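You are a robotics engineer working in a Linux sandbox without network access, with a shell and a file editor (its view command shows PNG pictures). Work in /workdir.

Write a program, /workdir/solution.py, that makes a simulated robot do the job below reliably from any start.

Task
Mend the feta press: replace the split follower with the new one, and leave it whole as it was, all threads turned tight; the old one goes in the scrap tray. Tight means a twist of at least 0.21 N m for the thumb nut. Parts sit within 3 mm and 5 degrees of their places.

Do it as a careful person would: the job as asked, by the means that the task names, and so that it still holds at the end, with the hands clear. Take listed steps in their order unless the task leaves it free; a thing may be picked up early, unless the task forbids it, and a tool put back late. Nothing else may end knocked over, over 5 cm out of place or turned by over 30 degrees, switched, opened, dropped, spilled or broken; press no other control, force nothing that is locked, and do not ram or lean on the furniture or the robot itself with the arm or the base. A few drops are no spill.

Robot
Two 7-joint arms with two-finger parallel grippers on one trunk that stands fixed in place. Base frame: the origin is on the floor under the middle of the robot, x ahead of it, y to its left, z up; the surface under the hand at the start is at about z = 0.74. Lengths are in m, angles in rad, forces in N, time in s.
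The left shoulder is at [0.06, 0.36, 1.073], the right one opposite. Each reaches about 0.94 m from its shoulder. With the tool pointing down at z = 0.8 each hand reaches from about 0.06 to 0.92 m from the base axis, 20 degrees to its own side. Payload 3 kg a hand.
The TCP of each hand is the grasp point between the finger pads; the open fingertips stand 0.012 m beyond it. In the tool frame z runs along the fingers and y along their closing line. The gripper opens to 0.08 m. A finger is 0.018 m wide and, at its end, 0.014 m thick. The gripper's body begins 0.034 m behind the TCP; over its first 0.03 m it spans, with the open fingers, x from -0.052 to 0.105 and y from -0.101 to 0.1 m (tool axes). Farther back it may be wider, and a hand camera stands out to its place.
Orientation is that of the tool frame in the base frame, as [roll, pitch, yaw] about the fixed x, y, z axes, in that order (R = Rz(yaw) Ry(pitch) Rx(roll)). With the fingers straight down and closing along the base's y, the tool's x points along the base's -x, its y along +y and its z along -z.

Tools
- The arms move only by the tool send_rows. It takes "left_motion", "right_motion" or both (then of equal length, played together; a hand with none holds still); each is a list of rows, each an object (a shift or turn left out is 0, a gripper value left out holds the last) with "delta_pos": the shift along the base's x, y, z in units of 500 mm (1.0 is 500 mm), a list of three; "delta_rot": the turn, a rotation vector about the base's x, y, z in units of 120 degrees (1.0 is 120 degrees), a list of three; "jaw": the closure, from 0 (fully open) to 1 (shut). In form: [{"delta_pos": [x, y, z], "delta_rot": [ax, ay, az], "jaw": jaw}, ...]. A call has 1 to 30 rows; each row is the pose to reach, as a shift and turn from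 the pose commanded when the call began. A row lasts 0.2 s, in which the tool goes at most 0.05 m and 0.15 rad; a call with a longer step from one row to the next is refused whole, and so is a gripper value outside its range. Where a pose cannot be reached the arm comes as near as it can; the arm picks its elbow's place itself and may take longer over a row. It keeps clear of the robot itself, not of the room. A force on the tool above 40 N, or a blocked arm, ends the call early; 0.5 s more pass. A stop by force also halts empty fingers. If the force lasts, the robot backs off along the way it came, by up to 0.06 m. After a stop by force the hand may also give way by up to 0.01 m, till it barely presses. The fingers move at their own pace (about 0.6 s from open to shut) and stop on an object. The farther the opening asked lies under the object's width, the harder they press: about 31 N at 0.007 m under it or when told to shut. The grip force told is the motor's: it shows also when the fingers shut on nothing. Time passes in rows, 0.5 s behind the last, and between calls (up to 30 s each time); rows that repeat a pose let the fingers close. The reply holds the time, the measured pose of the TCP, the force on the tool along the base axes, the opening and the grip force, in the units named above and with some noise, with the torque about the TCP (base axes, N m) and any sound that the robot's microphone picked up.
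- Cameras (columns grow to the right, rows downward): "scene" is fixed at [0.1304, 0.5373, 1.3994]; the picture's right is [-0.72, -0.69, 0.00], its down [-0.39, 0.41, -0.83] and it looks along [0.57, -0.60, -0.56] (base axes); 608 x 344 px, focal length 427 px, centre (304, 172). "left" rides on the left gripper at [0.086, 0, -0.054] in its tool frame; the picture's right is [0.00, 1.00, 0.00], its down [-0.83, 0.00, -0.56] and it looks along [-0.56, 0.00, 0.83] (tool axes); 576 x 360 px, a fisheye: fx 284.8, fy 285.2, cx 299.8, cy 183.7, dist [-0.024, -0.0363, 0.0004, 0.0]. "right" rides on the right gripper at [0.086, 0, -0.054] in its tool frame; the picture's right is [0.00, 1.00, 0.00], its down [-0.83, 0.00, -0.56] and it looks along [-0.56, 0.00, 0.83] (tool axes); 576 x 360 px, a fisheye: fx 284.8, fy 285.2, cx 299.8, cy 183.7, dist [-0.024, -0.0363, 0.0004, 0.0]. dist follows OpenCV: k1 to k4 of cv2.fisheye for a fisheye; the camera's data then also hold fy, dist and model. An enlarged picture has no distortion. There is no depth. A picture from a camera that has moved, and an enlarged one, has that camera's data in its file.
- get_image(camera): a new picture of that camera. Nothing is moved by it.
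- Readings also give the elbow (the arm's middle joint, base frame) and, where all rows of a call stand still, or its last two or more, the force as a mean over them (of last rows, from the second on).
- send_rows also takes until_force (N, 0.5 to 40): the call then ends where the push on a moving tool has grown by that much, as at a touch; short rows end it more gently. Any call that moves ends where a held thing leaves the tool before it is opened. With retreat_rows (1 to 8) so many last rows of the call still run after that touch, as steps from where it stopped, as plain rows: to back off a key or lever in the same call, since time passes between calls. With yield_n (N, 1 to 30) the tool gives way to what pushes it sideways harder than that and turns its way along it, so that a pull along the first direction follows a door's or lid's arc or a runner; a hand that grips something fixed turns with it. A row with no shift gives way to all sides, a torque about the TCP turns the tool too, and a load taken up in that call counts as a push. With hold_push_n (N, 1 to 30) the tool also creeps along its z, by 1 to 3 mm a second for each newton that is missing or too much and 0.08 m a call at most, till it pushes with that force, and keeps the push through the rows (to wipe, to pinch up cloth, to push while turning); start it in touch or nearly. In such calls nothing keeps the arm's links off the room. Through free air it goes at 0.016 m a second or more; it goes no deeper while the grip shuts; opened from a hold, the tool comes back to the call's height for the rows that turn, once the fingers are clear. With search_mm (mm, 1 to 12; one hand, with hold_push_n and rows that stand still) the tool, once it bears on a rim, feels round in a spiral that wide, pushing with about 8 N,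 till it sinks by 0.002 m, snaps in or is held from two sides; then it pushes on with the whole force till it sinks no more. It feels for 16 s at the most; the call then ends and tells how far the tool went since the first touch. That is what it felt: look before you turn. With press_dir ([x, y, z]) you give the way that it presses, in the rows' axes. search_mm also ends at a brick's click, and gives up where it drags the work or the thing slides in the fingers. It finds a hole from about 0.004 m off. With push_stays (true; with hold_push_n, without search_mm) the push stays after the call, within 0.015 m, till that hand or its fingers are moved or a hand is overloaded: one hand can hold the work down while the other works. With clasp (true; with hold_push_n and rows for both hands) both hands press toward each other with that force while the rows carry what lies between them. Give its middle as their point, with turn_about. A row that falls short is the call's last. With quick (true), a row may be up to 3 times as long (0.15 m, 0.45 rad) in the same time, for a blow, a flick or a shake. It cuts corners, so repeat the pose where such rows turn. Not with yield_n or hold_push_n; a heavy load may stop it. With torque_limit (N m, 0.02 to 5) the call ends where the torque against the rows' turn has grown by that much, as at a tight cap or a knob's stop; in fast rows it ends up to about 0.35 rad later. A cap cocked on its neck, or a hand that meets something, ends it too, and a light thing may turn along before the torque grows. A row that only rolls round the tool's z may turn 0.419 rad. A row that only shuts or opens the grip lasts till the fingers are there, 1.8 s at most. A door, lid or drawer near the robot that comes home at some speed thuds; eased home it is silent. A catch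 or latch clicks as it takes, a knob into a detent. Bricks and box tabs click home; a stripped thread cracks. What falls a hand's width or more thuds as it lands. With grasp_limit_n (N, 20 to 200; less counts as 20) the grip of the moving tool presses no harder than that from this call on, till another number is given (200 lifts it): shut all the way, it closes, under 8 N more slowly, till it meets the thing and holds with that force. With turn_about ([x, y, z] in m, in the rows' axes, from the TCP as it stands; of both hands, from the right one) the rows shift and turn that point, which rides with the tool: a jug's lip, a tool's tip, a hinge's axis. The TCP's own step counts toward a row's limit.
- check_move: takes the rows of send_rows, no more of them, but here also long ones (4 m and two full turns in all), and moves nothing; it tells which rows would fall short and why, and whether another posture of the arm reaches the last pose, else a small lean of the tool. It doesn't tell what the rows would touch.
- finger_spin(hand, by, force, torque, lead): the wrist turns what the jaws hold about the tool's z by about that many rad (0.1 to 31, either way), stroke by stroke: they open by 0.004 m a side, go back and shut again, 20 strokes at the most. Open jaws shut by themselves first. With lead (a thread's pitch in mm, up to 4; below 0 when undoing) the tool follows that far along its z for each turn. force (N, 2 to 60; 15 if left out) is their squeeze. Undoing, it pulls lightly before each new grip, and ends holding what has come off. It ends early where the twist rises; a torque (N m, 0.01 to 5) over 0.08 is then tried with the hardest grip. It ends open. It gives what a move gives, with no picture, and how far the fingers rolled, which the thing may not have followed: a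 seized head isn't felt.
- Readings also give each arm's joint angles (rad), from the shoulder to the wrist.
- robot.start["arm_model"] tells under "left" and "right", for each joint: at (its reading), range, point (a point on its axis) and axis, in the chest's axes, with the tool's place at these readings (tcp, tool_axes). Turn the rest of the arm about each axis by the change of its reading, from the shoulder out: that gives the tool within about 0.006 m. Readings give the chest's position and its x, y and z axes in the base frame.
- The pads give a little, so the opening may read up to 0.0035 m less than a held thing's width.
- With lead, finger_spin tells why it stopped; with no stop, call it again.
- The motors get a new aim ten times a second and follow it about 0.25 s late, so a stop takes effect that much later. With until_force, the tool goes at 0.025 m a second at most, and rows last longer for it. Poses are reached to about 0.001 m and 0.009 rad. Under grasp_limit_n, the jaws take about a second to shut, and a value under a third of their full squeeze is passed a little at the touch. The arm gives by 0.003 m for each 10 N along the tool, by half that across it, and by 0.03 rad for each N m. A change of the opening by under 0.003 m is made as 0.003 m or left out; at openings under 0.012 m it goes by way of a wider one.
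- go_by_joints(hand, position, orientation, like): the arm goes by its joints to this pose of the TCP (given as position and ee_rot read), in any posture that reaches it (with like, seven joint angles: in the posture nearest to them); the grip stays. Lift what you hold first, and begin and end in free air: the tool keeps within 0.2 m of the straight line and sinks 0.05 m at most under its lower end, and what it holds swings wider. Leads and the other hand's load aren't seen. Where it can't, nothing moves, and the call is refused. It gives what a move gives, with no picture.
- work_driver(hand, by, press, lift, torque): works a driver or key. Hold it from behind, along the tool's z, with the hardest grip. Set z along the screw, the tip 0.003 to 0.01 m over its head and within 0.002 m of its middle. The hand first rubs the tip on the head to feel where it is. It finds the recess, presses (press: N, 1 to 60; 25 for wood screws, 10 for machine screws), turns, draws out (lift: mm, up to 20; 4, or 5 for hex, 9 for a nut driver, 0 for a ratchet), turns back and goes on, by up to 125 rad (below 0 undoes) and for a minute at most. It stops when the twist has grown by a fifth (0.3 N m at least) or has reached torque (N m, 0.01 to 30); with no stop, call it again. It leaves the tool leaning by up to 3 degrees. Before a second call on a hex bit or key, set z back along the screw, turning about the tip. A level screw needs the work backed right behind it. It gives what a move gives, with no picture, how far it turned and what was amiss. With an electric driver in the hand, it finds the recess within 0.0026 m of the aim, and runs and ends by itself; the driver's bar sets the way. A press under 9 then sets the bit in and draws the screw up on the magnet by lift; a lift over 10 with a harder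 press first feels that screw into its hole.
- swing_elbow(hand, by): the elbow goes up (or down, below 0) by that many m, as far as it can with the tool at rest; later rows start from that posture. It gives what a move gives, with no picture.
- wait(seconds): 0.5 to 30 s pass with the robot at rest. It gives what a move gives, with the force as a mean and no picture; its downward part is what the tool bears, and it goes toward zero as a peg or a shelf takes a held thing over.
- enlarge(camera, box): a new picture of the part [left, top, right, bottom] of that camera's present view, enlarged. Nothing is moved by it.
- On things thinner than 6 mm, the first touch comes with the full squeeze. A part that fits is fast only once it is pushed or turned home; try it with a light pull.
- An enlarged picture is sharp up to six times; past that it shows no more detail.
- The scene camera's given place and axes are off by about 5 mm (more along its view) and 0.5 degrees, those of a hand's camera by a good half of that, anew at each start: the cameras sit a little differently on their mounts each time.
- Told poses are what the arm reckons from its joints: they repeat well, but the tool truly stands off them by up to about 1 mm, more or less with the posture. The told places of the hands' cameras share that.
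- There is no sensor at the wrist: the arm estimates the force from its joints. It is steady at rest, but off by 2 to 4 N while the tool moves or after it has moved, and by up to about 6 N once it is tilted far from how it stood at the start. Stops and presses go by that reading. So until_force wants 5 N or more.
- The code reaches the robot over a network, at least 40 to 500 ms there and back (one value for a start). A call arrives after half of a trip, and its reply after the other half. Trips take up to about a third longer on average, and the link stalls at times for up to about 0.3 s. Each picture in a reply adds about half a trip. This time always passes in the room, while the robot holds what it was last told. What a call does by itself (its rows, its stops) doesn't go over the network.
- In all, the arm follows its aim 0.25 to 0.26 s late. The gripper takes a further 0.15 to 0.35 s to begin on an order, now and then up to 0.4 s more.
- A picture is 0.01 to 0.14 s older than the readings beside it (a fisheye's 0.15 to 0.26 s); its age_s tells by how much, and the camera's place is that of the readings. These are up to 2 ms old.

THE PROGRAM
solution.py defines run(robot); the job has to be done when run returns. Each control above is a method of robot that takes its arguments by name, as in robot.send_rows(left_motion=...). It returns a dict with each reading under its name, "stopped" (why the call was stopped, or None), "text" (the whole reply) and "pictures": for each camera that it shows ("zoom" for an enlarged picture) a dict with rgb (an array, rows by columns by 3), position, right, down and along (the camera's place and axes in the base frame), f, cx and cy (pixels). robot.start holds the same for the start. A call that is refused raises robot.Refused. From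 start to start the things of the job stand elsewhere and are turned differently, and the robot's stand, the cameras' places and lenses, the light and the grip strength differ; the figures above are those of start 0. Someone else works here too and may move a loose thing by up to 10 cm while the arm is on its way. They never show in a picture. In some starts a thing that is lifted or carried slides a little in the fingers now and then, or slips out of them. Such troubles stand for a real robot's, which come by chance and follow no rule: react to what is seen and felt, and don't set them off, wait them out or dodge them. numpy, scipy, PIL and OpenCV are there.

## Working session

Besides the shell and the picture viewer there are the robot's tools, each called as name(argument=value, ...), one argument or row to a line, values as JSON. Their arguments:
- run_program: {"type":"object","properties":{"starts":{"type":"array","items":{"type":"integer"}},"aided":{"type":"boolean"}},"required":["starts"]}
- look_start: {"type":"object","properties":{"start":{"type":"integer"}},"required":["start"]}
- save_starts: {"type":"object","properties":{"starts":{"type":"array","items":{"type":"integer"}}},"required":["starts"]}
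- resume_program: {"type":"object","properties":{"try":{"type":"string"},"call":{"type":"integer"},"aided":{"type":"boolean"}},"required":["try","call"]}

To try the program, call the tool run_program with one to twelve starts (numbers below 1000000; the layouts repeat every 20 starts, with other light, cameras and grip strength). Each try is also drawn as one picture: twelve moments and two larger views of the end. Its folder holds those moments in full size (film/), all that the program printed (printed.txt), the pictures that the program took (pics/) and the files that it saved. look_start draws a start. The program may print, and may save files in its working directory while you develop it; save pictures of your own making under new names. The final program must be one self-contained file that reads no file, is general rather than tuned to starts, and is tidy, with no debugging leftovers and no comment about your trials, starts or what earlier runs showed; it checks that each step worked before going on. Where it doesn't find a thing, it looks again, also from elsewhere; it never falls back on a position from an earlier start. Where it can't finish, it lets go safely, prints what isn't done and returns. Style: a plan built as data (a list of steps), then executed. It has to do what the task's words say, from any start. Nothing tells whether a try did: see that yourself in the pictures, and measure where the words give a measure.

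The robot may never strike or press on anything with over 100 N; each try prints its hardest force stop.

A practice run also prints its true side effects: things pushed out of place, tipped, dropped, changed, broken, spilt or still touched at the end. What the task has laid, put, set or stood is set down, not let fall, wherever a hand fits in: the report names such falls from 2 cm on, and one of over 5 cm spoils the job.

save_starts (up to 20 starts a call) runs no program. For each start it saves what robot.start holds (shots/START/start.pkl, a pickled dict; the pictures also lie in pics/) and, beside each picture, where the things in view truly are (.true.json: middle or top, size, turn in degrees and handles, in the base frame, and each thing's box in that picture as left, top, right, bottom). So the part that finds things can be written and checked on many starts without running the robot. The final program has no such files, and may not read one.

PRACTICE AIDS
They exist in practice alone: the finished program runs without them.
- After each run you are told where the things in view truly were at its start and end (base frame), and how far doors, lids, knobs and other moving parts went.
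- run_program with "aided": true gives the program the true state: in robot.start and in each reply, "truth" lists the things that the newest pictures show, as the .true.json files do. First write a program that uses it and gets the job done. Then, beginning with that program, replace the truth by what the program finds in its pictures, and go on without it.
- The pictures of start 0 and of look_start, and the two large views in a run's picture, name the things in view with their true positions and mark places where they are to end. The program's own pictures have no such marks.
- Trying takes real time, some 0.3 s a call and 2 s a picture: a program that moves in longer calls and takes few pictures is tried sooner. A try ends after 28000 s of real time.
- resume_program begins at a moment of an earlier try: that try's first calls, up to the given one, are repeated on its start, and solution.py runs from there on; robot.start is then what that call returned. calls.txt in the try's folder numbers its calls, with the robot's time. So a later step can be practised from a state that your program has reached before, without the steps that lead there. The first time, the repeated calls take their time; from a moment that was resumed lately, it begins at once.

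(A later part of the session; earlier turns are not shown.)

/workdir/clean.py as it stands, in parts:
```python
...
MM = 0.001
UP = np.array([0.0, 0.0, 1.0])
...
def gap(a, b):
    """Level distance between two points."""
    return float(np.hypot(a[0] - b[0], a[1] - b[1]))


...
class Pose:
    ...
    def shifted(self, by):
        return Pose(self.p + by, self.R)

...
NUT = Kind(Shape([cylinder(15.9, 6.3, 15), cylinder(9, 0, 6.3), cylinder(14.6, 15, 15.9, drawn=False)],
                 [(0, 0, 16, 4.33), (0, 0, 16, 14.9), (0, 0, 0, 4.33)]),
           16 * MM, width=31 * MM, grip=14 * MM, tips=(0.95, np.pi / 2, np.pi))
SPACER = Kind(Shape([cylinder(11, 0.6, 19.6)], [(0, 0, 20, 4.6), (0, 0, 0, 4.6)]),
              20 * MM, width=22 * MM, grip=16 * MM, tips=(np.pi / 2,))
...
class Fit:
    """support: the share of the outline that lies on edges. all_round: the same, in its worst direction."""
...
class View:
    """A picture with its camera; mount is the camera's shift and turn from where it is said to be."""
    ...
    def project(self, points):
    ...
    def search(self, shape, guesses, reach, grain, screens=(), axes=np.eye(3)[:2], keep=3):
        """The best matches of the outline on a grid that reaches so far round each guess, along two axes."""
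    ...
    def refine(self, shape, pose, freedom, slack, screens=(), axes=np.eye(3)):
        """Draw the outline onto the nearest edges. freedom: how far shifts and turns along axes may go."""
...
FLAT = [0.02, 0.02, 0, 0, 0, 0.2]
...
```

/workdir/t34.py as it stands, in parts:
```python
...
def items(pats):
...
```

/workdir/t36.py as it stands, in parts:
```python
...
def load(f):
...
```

View /workdir/runs/025_start61/film.png

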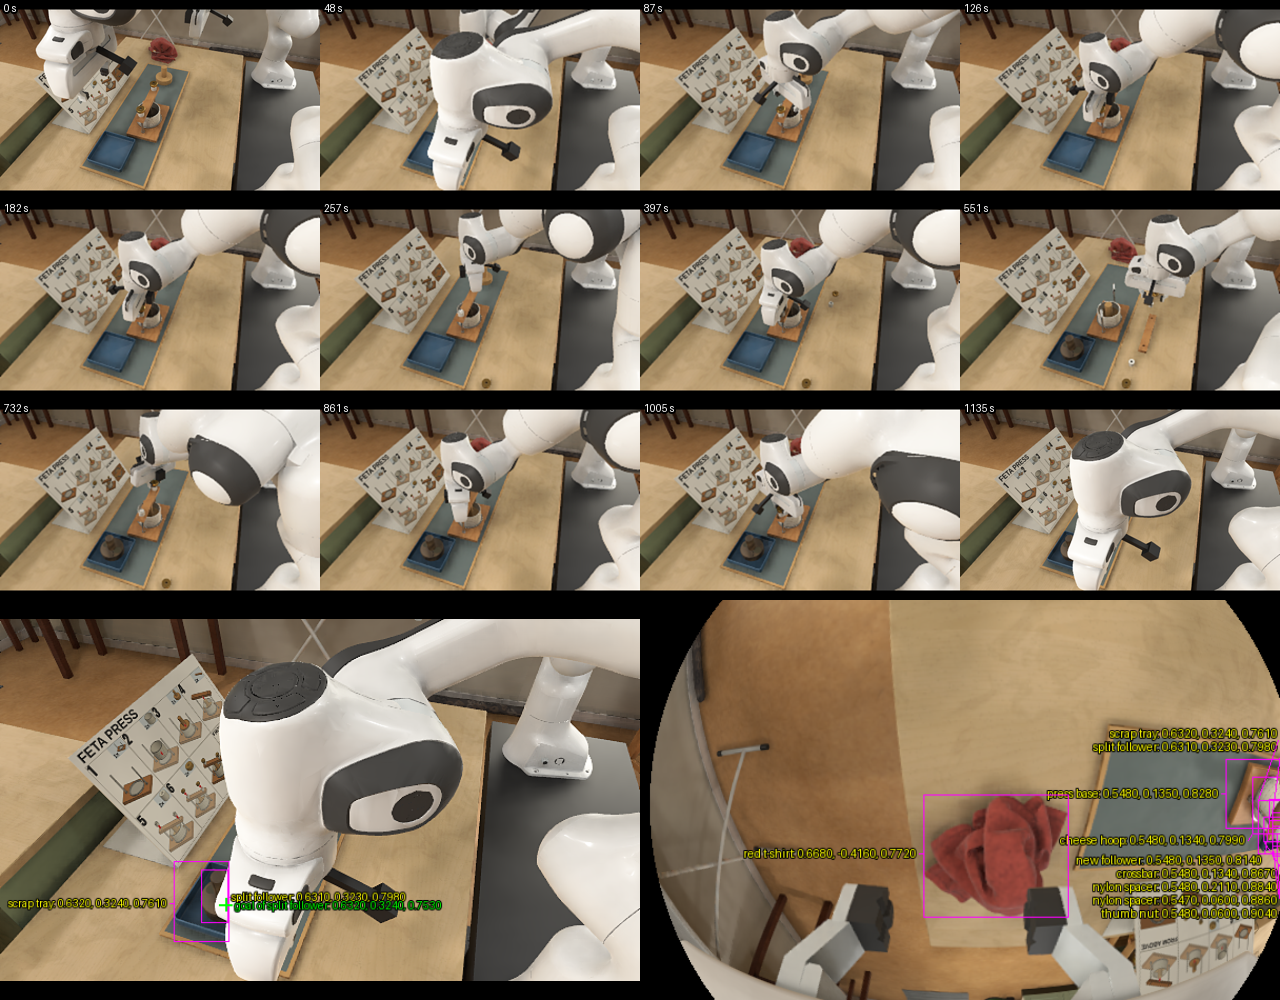

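```bash
cd /workdir; cat > chk025.py <<'EOF'
import numpy as np
# base0, yaw0, base, yaw, hoop, follower, bar, baryaw, spL, spR, nutL, nutR, split, tray
D={
52:((.604,.161),-83,(.6,.16),-85,(.601,.159,.799),(.6,.159,.814),(.6,.159,.867),-85,(.593,.234,.884),(.607,.085,.885),(.593,.235,.902),(.607,.085,.903),(.59,.346),(.591,.347)),
53:((.575,.132),-89,(.572,.134),-87,(.572,.134,.799),(.572,.134,.814),(.573,.133,.867),-87,(.569,.209,.885),(.577,.059,.885),(.568,.208,.903),(.576,.059,.903),(.634,.355),(.635,.356)),
54:((.61,.01),-99,(.61,.009),-99,(.61,.007,.799),(.61,.008,.814),(.61,.008,.867),-99,(.623,.082,.885),(.598,-.066,.885),(.623,.082,.903),(.598,-.065,.903),(.627,.207),(.629,.208)),
55:((.579,-.124),-104,(.566,-.12),-102,(.565,-.119,.799),(.566,-.12,.814),(.565,-.12,.867),-102,(.582,-.047,.885),(.55,-.194,.885),(.581,-.046,.903),(.55,-.193,.903),(.613,.106),(.615,.108)),
60:((.636,-.04),-100,(.634,-.042),-100,(.634,-.042,.799),(.633,-.042,.814),(.634,-.043,.867),-100,(.647,.032,.884),(.621,-.116,.885),(.647,.032,.902),(.621,-.116,.903),(.686,.249),(.688,.25)),
61:((.55,.136),-89,(.548,.135),-90,(.548,.134,.799),(.548,.135,.814),(.548,.134,.867),-91,(.548,.211,.884),(.547,.06,.886),(.547,.21,.902),(.548,.06,.904),(.631,.323),(.632,.324)),
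62:((.689,.029),-95,(.682,.029),-96,(.682,.03,.799),(.682,.029,.814),(.682,.029,.867),-96,(.689,.104,.885),(.674,-.045,.885),(.69,.104,.903),(.674,-.045,.903),(.707,.233),(.709,.235)),
63:((.651,.048),-100,(.65,.048),-101,(.65,.049,.799),(.65,.049,.814),(.65,.048,.867),-100,(.663,.122,.885),(.636,-.026,.885),(.664,.122,.903),(.636,-.026,.903),(.647,.298),(.648,.3)),
64:((.623,.015),-74,(.621,.013),-77,(.621,.011,.799),(.621,.012,.814),(.621,.012,.867),-76,(.603,.085,.885),(.639,-.061,.885),(.604,.086,.903),(.639,-.06,.903),(.679,.227),(.68,.227)),
65:((.58,-.038),-73,(.578,-.042),-74,(.577,-.042,.799),(.577,-.041,.814),(.578,-.042,.867),-74,(.557,.03,.885),(.599,-.114,.885),(.557,.031,.903),(.598,-.114,.903),(.627,.17),(.628,.169)),
66:((.607,.071),-92,(.609,.069),-96,(.609,.069,.799),(.608,.068,.814),(.607,.069,.867),-96,(.614,.144,.885),(.599,-.006,.885),(.616,.143,.903),(.601,-.006,.903),(.63,.259),(.632,.261)),
67:((.604,-.05),-70,(.6,-.05),-70,(.601,-.049,.799),(.6,-.05,.814),(.6,-.05,.867),-70,(.575,.021,.884),(.625,-.12,.885),(.575,.021,.902),(.625,-.12,.903),(.634,.215),(.635,.218)),
}
print('start press_mm press_deg | hoop foll bar spL spR nutL nutR (mm) | bar_deg split_mm')
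for s,(b0,y0,b,y,h,f,bar,by,sl,sr,nl,nr,sp,tr) in D.items():
    b=np.array(b); u=-np.array([np.cos(np.radians(y)),np.sin(np.radians(y))])*.075
    e=[np.linalg.norm(np.array(p)-np.r_[b+k*u,z])*1000 for p,k,z in ((h,0,.799),(f,0,.814),(bar,0,.867),(sl,1,.885),(sr,-1,.885),(nl,1,.903),(nr,-1,.903))]
    print(s,'%5.1f %3d |'%(np.linalg.norm(b-b0)*1000,y-y0),np.round(e,1),'|',by-y,'%.1f'%(np.linalg.norm(np.subtract(sp,tr))*1000))
EOF
python3 chk025.py; cat m.py; ls runs/025_start61/pics | tail -4
python3 - <<'EOF'
import glob
from PIL import Image, ImageDraw
S=[52,53,54,55,60,61,62,63,64,65,66,67]
M=Image.new('RGB',(4*400,3*400))
for i,s in enumerate(S):
    fs=sorted(f for f in glob.glob(f'/workdir/runs/025_start{s}/pics/*') if not f.endswith('json'))
    im=Image.open(fs[-1]).convert('RGB'); im.thumbnail((400,400)); ImageDraw.Draw(im).text((4,4),str(s),fill='yellow'); M.paste(im,(i%4*400,i//4*400))
M.save('/workdir/v/last025.png')
EOF
```

```text
start press_mm press_deg | hoop foll bar spL spR nutL nutR (mm) | bar_deg split_mm
52   4.1  -2 | [1.4 1.  1.  1.3 0.5 1.1 0.5] | 0 1.4
53   3.6   2 | [0.  0.  1.4 0.9 1.1 0.9 0.1] | 0 1.4
54   1.0   0 | [2.  1.  1.  1.7 1.  1.7 0.3] | 0 2.2
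55  13.6   2 | [1.4 0.  1.  0.5 0.8 0.9 0.5] | 0 2.8
60   2.8   0 | [0.  1.  1.  1.  0.1 1.  0.1] | 0 2.2
61   2.2  -1 | [1.  0.  1.  1.4 1.4 1.4 1. ] | -1 1.4
62   7.0  -1 | [1.  0.  0.  0.9 0.6 0.4 0.6] | 0 2.8
63   1.0  -1 | [1.  1.  0.  1.4 0.5 0.5 0.5] | 1 2.2
64   2.8  -3 | [2.  1.  1.  1.6 1.5 0.2 1.1] | 1 1.0
65   4.5  -1 | [1.  1.4 0.  0.3 0.3 1.  0.7] | 0 1.4
66   2.8  -4 | [0.  1.4 2.  2.9 2.2 1.  0.4] | 0 2.8
67   4.0   0 | [1.4 0.  0.  1.3 0.8 1.3 0.8] | 0 3.2
import sys,cv2,numpy as np
out=sys.argv[1]; cols=int(sys.argv[2]); sz=int(sys.argv[3])
ims=[]
for n in sys.argv[4:]:
    i=cv2.imread(n)
    s=sz/i.shape[1]
    i=cv2.resize(i,None,fx=s,fy=s,interpolation=cv2.INTER_AREA if s<1 else cv2.INTER_CUBIC)
    cv2.putText(i,n.split('/')[-1][:-4],(4,16),0,0.55,(0,255,255),1)
    ims.append(i)
H=max(i.shape[0] for i in ims)
ims=[cv2.copyMakeBorder(i,0,H-i.shape[0],0,sz-i.shape[1],0) for i in ims]
while len(ims)%cols: ims.append(ims[0]*0)
cv2.imwrite('/workdir/v/'+out+'.png',np.vstack([np.hstack(ims[i:i+cols]) for i in range(0,len(ims),cols)]))
841_zoom.json
841_zoom.png
862_zoom.json
862_zoom.png
```

View /workdir/v/last025.png

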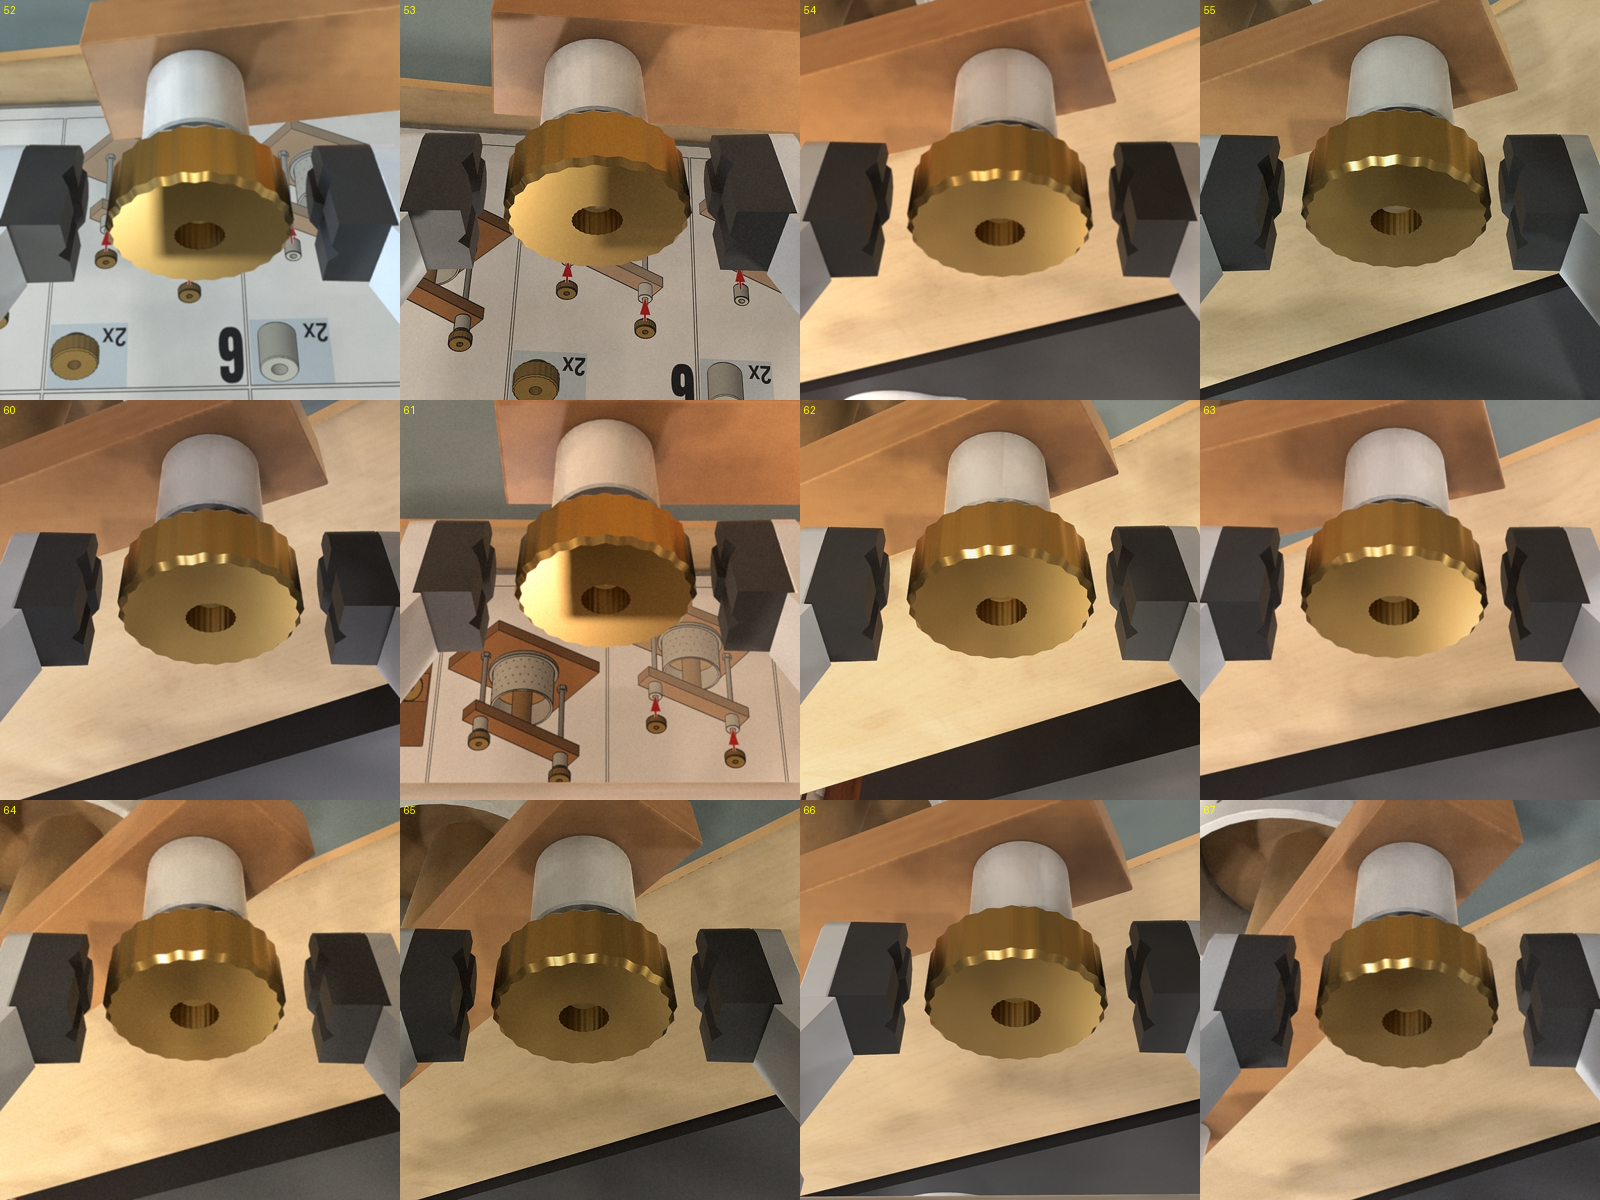

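View /workdir/runs/025_start66/film.png

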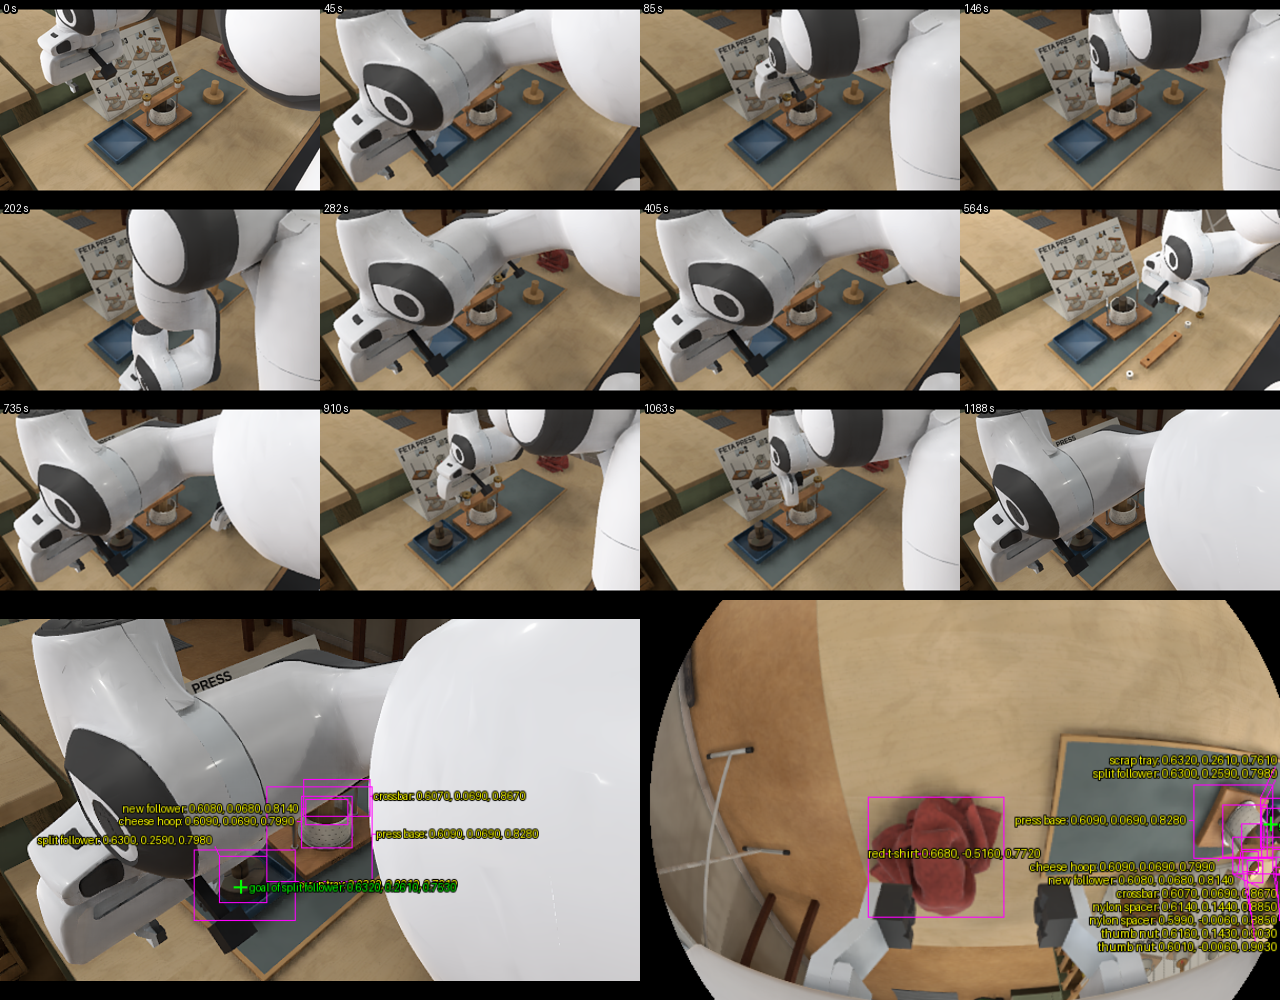

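```bash
cd /workdir; cat src/b_shapes.py src/d_vision.py; ls runs/025_start66/pics | tail -30 | tr '\n' ' '; cat $(ls runs/025_start66/pics/*.json | tail -1)
```

```text
# ---------------------------------------------------------------- models of the things

@dataclass
class Solid:
    """An upright cylinder (half is its radius) or box (half is a pair), in m; hollow if it has a wall."""
    centre: np.ndarray
    half: object
    z0: float
    z1: float
    drawn: bool = True
    wall: float = 0.0

    def blocks(self, points, eye, slack):
        """Which of the points this solid hides from the eye."""
        start = points - [*self.centre, 0.0]
        ray = eye - points
        ray = np.where(np.abs(ray) < 1e-9, 1e-9, ray)
        spans = [np.array([self.z0 + slack - start[:, 2], self.z1 - slack - start[:, 2]]) / ray[:, 2]]
        if np.isscalar(self.half):
            a = (ray[:, :2] ** 2).sum(1)
            b = (ray[:, :2] * start[:, :2]).sum(1)
            c = (start[:, :2] ** 2).sum(1) - (self.half - slack) ** 2
            root = np.sqrt(np.maximum(b * b - a * c, 0))
            spans.append(np.array([-b - root, -b + root]) / a)
        else:
            for k in (0, 1):
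                half = self.half[k] - slack
                spans.append(np.array([-half - start[:, k], half - start[:, k]]) / ray[:, k])
        enter = np.max([s.min(0) for s in spans], 0)
        leave = np.min([s.max(0) for s in spans], 0)
        hidden = np.minimum(leave, 1) > np.maximum(enter, 0)
        if self.wall:
            at_rim = points + ray * spans[0][1][:, None]
            hidden &= np.maximum(self.outside(points), self.outside(at_rim)) > -self.wall
        return hidden

    def outside(self, points):
        """Level distances of the points from the solid's footprint, below 0 inside it."""
        offset = np.abs(points[:, :2] - self.centre)
        return np.hypot(*offset.T) - self.half if np.isscalar(self.half) else (offset - self.half).max(1)

    def clearance(self, points, from_above):
        """How far the points lie beside the solid; those beneath it count if they have come from above."""
        outside = self.outside(points[(points[:, 2] < self.z1 + MM) & (from_above | (points[:, 2] > self.z0 - 3 * MM))])
        return (np.maximum(outside, -outside - self.wall) if self.wall else outside).min(initial=1.0)

    def swallows(self, points, depth):
        """Does any of the points lie so deep within the solid, or within its hollow?"""
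        level = points[(points[:, 2] > self.z0) & (points[:, 2] < self.z1 - depth)]
        return self.outside(level).min(initial=1.0) < -depth

    def edges(self, eye, step):
        """Points and tangents along the edges and, for a cylinder, its two flanks as the eye sees them."""
        x, y = self.centre
        if np.isscalar(self.half):
            lines = [circle(x, y, z, self.half, step) for z in (self.z0, self.z1)]
            bearing = np.arctan2(eye[1] - y, eye[0] - x)
            spread = np.arccos(min(1.0, self.half / max(gap(eye, self.centre), 1e-9)))
            feet = [(x + self.half * np.cos(a), y + self.half * np.sin(a))
                    for a in (bearing - spread, bearing + spread)]
        else:
            feet = [(x + i * self.half[0], y + j * self.half[1]) for i, j in ((1, 1), (1, -1), (-1, -1), (-1, 1))]
            lines = [segment((*feet[k - 1], z), (*feet[k], z), step) for k in range(4) for z in (self.z0, self.z1)]
        return lines + [segment((*foot, self.z0), (*foot, self.z1), step) for foot in feet]


def circle(x, y, z, radius, step):
    angles = np.linspace(0, 2 * np.pi, max(16, int(2 * np.pi * radius / step)), endpoint=False)
    cos, sin, zero = np.cos(angles), np.sin(angles), 0 * angles
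    return np.c_[x + radius * cos, y + radius * sin, z + zero], np.c_[-sin, cos, zero]


def segment(a, b, step):
    a, b = np.array(a), np.array(b)
    length = np.linalg.norm(b - a)
    count = max(1, int(length / step))
    share = (np.arange(count)[:, None] + 0.5) / count
    return a + share * (b - a), np.tile((b - a) / length, (count, 1))


def cylinder(radius, z0, z1, y=0.0, drawn=True, wall=0.0):
    return Solid(np.array([0.0, y]) * MM, radius * MM, z0 * MM, z1 * MM, drawn, wall * MM)


def box(length, width, z0, z1, y=0.0, wall=0.0):
    return Solid(np.array([0.0, y]) * MM, (length / 2 * MM, width / 2 * MM), z0 * MM, z1 * MM, True, wall * MM)


@dataclass
class Shape:
    """Solids, and rings (x, y, z, radius in mm) drawn on their faces; step is the outline's grain."""
    solids: list
    rings: list = field(default_factory=list)
    step: float = 1.5 * MM

    @cached_property
    def points(self):
        """Points along the solids' edges, and halfway from there to their middles."""
        points = []
        for solid in self.solids:
            edges = np.vstack([line[0] for line in solid.edges(UP, 5 * MM)])
            points += [edges, (edges + [*solid.centre, (solid.z0 + solid.z1) / 2]) / 2]
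        return np.vstack(points)

    def outline(self, pose, eye, screens=(), coarse=1.0):
        """The edge points that the eye sees, with their tangents; screens are (shape, pose) in the way."""
        own_eye, step = pose.inverse()(eye), self.step * coarse
        lines = [line for solid in self.solids if solid.drawn for line in solid.edges(own_eye, step)]
        lines += [circle(*(np.array(ring) * MM), step / 2) for ring in self.rings]
        points, tangents = (np.vstack(column) for column in zip(*lines))
        seen = ~self.hides(points, own_eye, 0.15 * MM)
        points, tangents = pose(points[seen]), tangents[seen] @ pose.R.T
        for shape, place in screens:
            seen = ~shape.hides(place.inverse()(points), place.inverse()(eye), 0.15 * MM)
            points, tangents = points[seen], tangents[seen]
        return points, tangents

    def hides(self, points, eye, slack):
        return np.any([solid.blocks(points, eye, slack) for solid in self.solids], 0)

    def depth(self, rotation):
        """How far the shape reaches below its origin when it is turned so."""
        return max(0.0, -(self.points @ rotation[2]).min())

    def solids_at(self, offset):
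        return [replace(solid, centre=solid.centre + offset[:2], z0=solid.z0 + offset[2], z1=solid.z1 + offset[2])
                for solid in self.solids]


# ---------------------------------------------------------------- seeing

@dataclass
class Fit:
    """support: the share of the outline that lies on edges. all_round: the same, in its worst direction."""
    pose: Pose
    support: float = 0.0
    all_round: float = 0.0

    def score(self):
        return self.support + self.all_round

    @property
    def sure(self):
        """It is better than a chance match on straight edges or on a drawing."""
        return self.all_round > 0.39 and self.score() > 1.0


def all_round(scores, normals):
    """The mean score of those outline points that face the way in which the scores are worst."""
    angles = np.arange(8) * np.pi / 8
    facing = (normals @ [np.cos(angles), np.sin(angles)]) ** 8
    return (scores @ facing / (facing.sum(0) + 0.02 * len(normals))).min(-1)


class View:
    """A picture with its camera; mount is the camera's shift and turn from where it is said to be."""

    def __init__(self, picture, mount=np.zeros(6)):
        self.picture = picture
        said = Pose(np.array(picture["position"]), np.array([picture[k] for k in ("right", "down", "along")]).T)
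        self.camera = said * Pose(mount[:3], spin(mount[3:]))
        self.eye = self.camera.p
        self.slopes = {}

    def project(self, points):
        lens = self.picture
        x, y, z = np.moveaxis((points - self.eye) @ self.camera.R, -1, 0)
        if lens.get("model") == "fisheye":
            off_axis = np.maximum(np.hypot(x, y), 1e-9)
            angle = np.minimum(np.arctan2(off_axis, z), 1.4)
            scale = angle * (1 + np.polyval([*lens["dist"][::-1], 0], angle * angle)) / off_axis
        else:
            scale = 1 / np.maximum(z, 1e-3)
        return np.stack([lens["cx"] + lens["f"] * x * scale, lens["cy"] + lens.get("fy", lens["f"]) * y * scale], -1)

    def pixel_size(self, point):
        own = self.camera.inverse()(point)
        return (np.linalg.norm(own) if self.picture.get("model") == "fisheye" else own[2]) / self.picture["f"]

    def inside(self, pixels, margin=3):
        height, width = self.picture["rgb"].shape[:2]
        return np.all((pixels > margin) & (pixels < [width - 1 - margin, height - 1 - margin]), -1)

    def edge_field(self, blur):
        """Per pixel: the colour gradient's structure tensor as (trace, xx - yy, 2 xy)."""
        blur = round(float(blur), 1)
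        if blur not in self.slopes:
            lab = cv2.cvtColor(self.picture["rgb"].astype(np.float32) / 255, cv2.COLOR_RGB2Lab)
            lab = cv2.GaussianBlur(lab * np.float32([1.0, 1.5, 1.5]), (0, 0), blur)
            gx, gy = (cv2.Sobel(lab, cv2.CV_32F, i, 1 - i, scale=np.hypot(blur, 1.2) / 8) for i in (1, 0))
            xx, yy, xy = (gx * gx).sum(2), (gy * gy).sum(2), (gx * gy).sum(2)
            self.slopes[blur] = np.dstack([xx + yy, xx - yy, 2 * xy])
        return self.slopes[blur]

    def sample(self, blur, pixels, normals):
        """Squared edge strength at the pixels: in all, and its excess along the normals over that across."""
        pixels = pixels.astype(np.float32)
        values = cv2.remap(self.edge_field(blur), pixels[..., 0], pixels[..., 1], cv2.INTER_LINEAR)
        nx, ny = normals[..., 0], normals[..., 1]
        return values[..., 0], values[..., 1] * (nx * nx - ny * ny) + values[..., 2] * 2 * nx * ny

    def warmth(self, shape, pose):
        """How much redder than blue the picture is within the shape's first solid."""
        solid = shape.solids[0]
        across = np.linspace(-0.6, 0.6, 5) * np.min(solid.half)
        pixels = self.project(pose(grid(across, across, np.linspace(solid.z0, solid.z1, 5)[1:-1])))
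        colours = cv2.remap(self.picture["rgb"], pixels[None].astype(np.float32), None, cv2.INTER_NEAREST)[0] + 1.0
        return np.median((colours[:, 0] - colours[:, 2]) / colours.sum(1))

    def trace(self, points, tangents):
        pixels = self.project(points)
        along = self.project(points + 0.1 * MM * tangents) - pixels
        along /= np.maximum(np.linalg.norm(along, axis=-1, keepdims=True), 1e-9)
        return pixels, along[..., ::-1] * [1, -1]

    def search(self, shape, guesses, reach, grain, screens=(), axes=np.eye(3)[:2], keep=3):
        """The best matches of the outline on a grid that reaches so far round each guess, along two axes."""
        reach = np.broadcast_to(reach, 2)
        cells = np.ceil(reach / 0.03).astype(int)
        halves = reach / cells
        shifts = grid(*(np.linspace(-half, half, 2 * int(np.ceil(half / grain)) + 1) for half in halves)) @ axes
        middles = grid(*((2 * np.arange(n) + 1 - n) * half for n, half in zip(cells, halves))) @ axes
        blur = max(1.0, round(0.6 * grain / self.pixel_size(guesses[0].p)))
        found = []
        for guess in guesses:
            whole = len(shape.outline(guess, self.eye, coarse=2.5)[0])
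            for middle in middles:
                pose = guess.shifted(middle)
                points, tangents = shape.outline(pose, self.eye, screens, coarse=2.5)
                pixels, normals = self.trace(points, tangents)
                if self.inside(pixels).sum() < 0.25 * whole:
                    continue
                energy, excess = self.sample(blur, self.project(points + shifts[:, None]), normals)
                scores = excess / (energy + 4.0)
                match = (scores.mean(1) + all_round(scores, normals)) * min(1.0, len(points) / (0.7 * whole))
                found.append((match.max(), pose.shifted(shifts[match.argmax()])))
        return [pose for _, pose in sorted(found, key=lambda item: -item[0])[:keep]]

    def refine(self, shape, pose, freedom, slack, screens=(), axes=np.eye(3)):
        """Draw the outline onto the nearest edges. freedom: how far shifts and turns along axes may go."""
        freedom = np.array(freedom, float)
        free = freedom > 0
        blur = 1.0 if self.picture.get("model") == "fisheye" else 1.5
        first = max(2.5, slack / self.pixel_size(pose.p))
        moved = np.zeros(free.sum())
        for reach in [*np.geomspace(first, 2.5, 5), 2.5]:
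            points, tangents = shape.outline(pose, self.eye, screens)
            pixels, normals = self.trace(points, tangents)
            seen = self.inside(pixels)
            if seen.sum() < max(12, 0.4 * len(seen)):
                return Fit(pose)
            points, pixels, normals = points[seen], pixels[seen], normals[seen]
            offsets = np.linspace(-reach - 1, reach + 1, 8 * int(reach) + 9)
            energy, excess = self.sample(blur, pixels[:, None] + offsets[:, None] * normals[:, None], normals[:, None])
            strength = np.sqrt(np.maximum(excess, 0))
            peaks = np.zeros(strength.shape)
            peaks[:, 1:-1] = (strength[:, 1:-1] >= strength[:, :-2]) & (strength[:, 1:-1] > strength[:, 2:])
            clear = peaks * np.maximum(excess, 0) / (energy + 2.0)
            best = (clear * strength ** 0.3 * np.exp(-0.5 * (offsets / reach) ** 2)).argmax(1)
            miss, trust = offsets[best], clear[np.arange(len(best)), best]
            moves = [np.tile(a, (len(points), 1)) for a in axes] + [np.cross(a, points - pose.p) for a in axes]
            slope = np.stack([((self.project(points + 1e-4 * m) - pixels) * normals).sum(1) / 1e-4
                              for m, used in zip(moves, free) if used], 1)
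            stiff, step = 1 / freedom[free] ** 2, np.zeros(free.sum())
            for _ in range(5):
                weight = 0.1 * trust / (1 + ((miss - slope @ step) / (0.45 * reach)) ** 2) ** 2
                step = np.linalg.solve(slope.T @ (weight[:, None] * slope) + np.diag(stiff),
                                       slope.T @ (weight * miss) - stiff * moved)
            moved += step
            change = np.zeros(6)
            change[free] = step
            pose = Pose(pose.p + change[:3] @ axes, spin(change[3:] @ axes) @ pose.R)
        on_edge = trust * (np.abs(miss - slope @ step) < 2.5)
        in_sight = len(points) / len(shape.outline(pose, self.eye)[0])
        return Fit(pose, on_edge.mean(), all_round(on_edge, normals) * min(1.0, in_sight / 0.7))
636_zoom.json 636_zoom.png 640_zoom.json 640_zoom.png 645_zoom.json 645_zoom.png 649_zoom.json 649_zoom.png 653_zoom.json 653_zoom.png 659_zoom.json 659_zoom.png 661_zoom.json 661_zoom.png 664_zoom.json 664_zoom.png 715_zoom.json 715_zoom.png 766_zoom.json 766_zoom.png 815_zoom.json 815_zoom.png 833_zoom.json 833_zoom.png 835_zoom.json 835_zoom.png 838_zoom.json 838_zoom.png 858_zoom.json 858_zoom.png {"position": [0.6834, -0.0453, 0.9639], "right": [-0.4674, -0.8841, 0.0015], "down": [-0.7313, 0.3875, 0.5613], "along": [-0.4968, 0.2612, -0.8276], "f": 784.5, "cx": 309.4, "cy": -30.6, "age_s": 0.176}
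```

```bash
cd /workdir; cat > t40.py <<'EOF'
import glob, json, sys, numpy as np
from PIL import Image
from clean import *
run_, nuts = sys.argv[1], {'left':np.array(eval(sys.argv[2])),'right':np.array(eval(sys.argv[3]))}
for f in sorted(glob.glob(run_+'/pics/*_zoom.png'))[-16:]:
    pic=json.load(open(f[:-3]+'json')); pic['rgb']=np.array(Image.open(f).convert('RGB')); v=View(pic)
    name=min(nuts,key=lambda k:np.linalg.norm(v.project(nuts[k][None])[0]-np.array(pic['rgb'].shape[1::-1])/2))
    g=Pose(nuts[name]-8*MM*UP)
    fits=[v.refine(NUT.shape,p,[.01,.01,.004,0,0,0],2*MM) for p in v.search(NUT.shape,[g],0.012,MM)]
    if not fits: continue
    n=max(fits,key=Fit.score)
    scr=[(NUT.shape,n.pose)]
    s=max([v.refine(SPACER.shape,p,FLAT[:2]+[0]*4,1.5*MM,scr) for p in v.search(SPACER.shape,[n.pose.shifted(-20*MM*UP)],0.003,0.5*MM,scr)],key=Fit.score)
    print(f[-12:],name,'nut %.2f spacer %.2f'%(n.support,s.support),'spacer-nut mm',np.round((s.pose.p-n.pose.p)[:2]*1000,2),'%.2f'%(gap(s.pose.p,n.pose.p)*1000))
EOF
python3 t40.py runs/025_start66 "[.616,.143,.903]" "[.601,-.006,.903]"
```

```text
632_zoom.png left nut 0.80 spacer 0.62 spacer-nut mm [-3.18 -2.93] 4.32
636_zoom.png left nut 0.80 spacer 0.66 spacer-nut mm [-2.75 -2.34] 3.61
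640_zoom.png left nut 0.82 spacer 0.69 spacer-nut mm [-2.23 -1.82] 2.88
645_zoom.png left nut 0.80 spacer 0.67 spacer-nut mm [-2.13 -0.75] 2.26
649_zoom.png left nut 0.81 spacer 0.75 spacer-nut mm [-1.13 -0.6 ] 1.27
653_zoom.png left nut 0.81 spacer 0.69 spacer-nut mm [-0.61  0.04] 0.61Traceback (most recent call last):
  File "/workdir/t40.py", line 13, in <module>
    s=max([v.refine(SPACER.shape,p,FLAT[:2]+[0]*4,1.5*MM,scr) for p in v.search(SPACER.shape,[n.pose.shifted(-20*MM*UP)],0.003,0.5*MM,scr)],key=Fit.score)
ValueError: max() iterable argument is empty
```

```bash
cd /workdir; sed -i 's/scr)\],key=Fit.score)$/scr)],key=Fit.score,default=None)\n    if s is None: print(f[-12:],name,"spacer out of frame"); continue/' t40.py; python3 t40.py runs/025_start66 "[.616,.143,.903]" "[.601,-.006,.903]"
```

```text
632_zoom.png left nut 0.80 spacer 0.62 spacer-nut mm [-3.18 -2.93] 4.32
636_zoom.png left nut 0.80 spacer 0.66 spacer-nut mm [-2.75 -2.34] 3.61
640_zoom.png left nut 0.82 spacer 0.69 spacer-nut mm [-2.23 -1.82] 2.88
645_zoom.png left nut 0.80 spacer 0.67 spacer-nut mm [-2.13 -0.75] 2.26
649_zoom.png left nut 0.81 spacer 0.75 spacer-nut mm [-1.13 -0.6 ] 1.27
653_zoom.png left nut 0.81 spacer 0.69 spacer-nut mm [-0.61  0.04] 0.61
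659_zoom.png left spacer out of frame
661_zoom.png left nut 0.79 spacer 0.73 spacer-nut mm [-0.5  -0.01] 0.50
664_zoom.png left nut 0.74 spacer 0.74 spacer-nut mm [-0.71  0.11] 0.71
715_zoom.png left nut 0.79 spacer 0.84 spacer-nut mm [-1.02 -0.01] 1.02
766_zoom.png left nut 0.78 spacer 0.90 spacer-nut mm [-0.51  0.08] 0.52
815_zoom.png left nut 0.78 spacer 0.82 spacer-nut mm [-2.06  0.27] 2.08
833_zoom.png right spacer out of frame
835_zoom.png right nut 0.77 spacer 0.87 spacer-nut mm [-2.14 -0.36] 2.17
838_zoom.png right nut 0.79 spacer 0.93 spacer-nut mm [-2.87  0.07] 2.87
858_zoom.png right nut 0.78 spacer 0.91 spacer-nut mm [-2.76  0.14] 2.76
```

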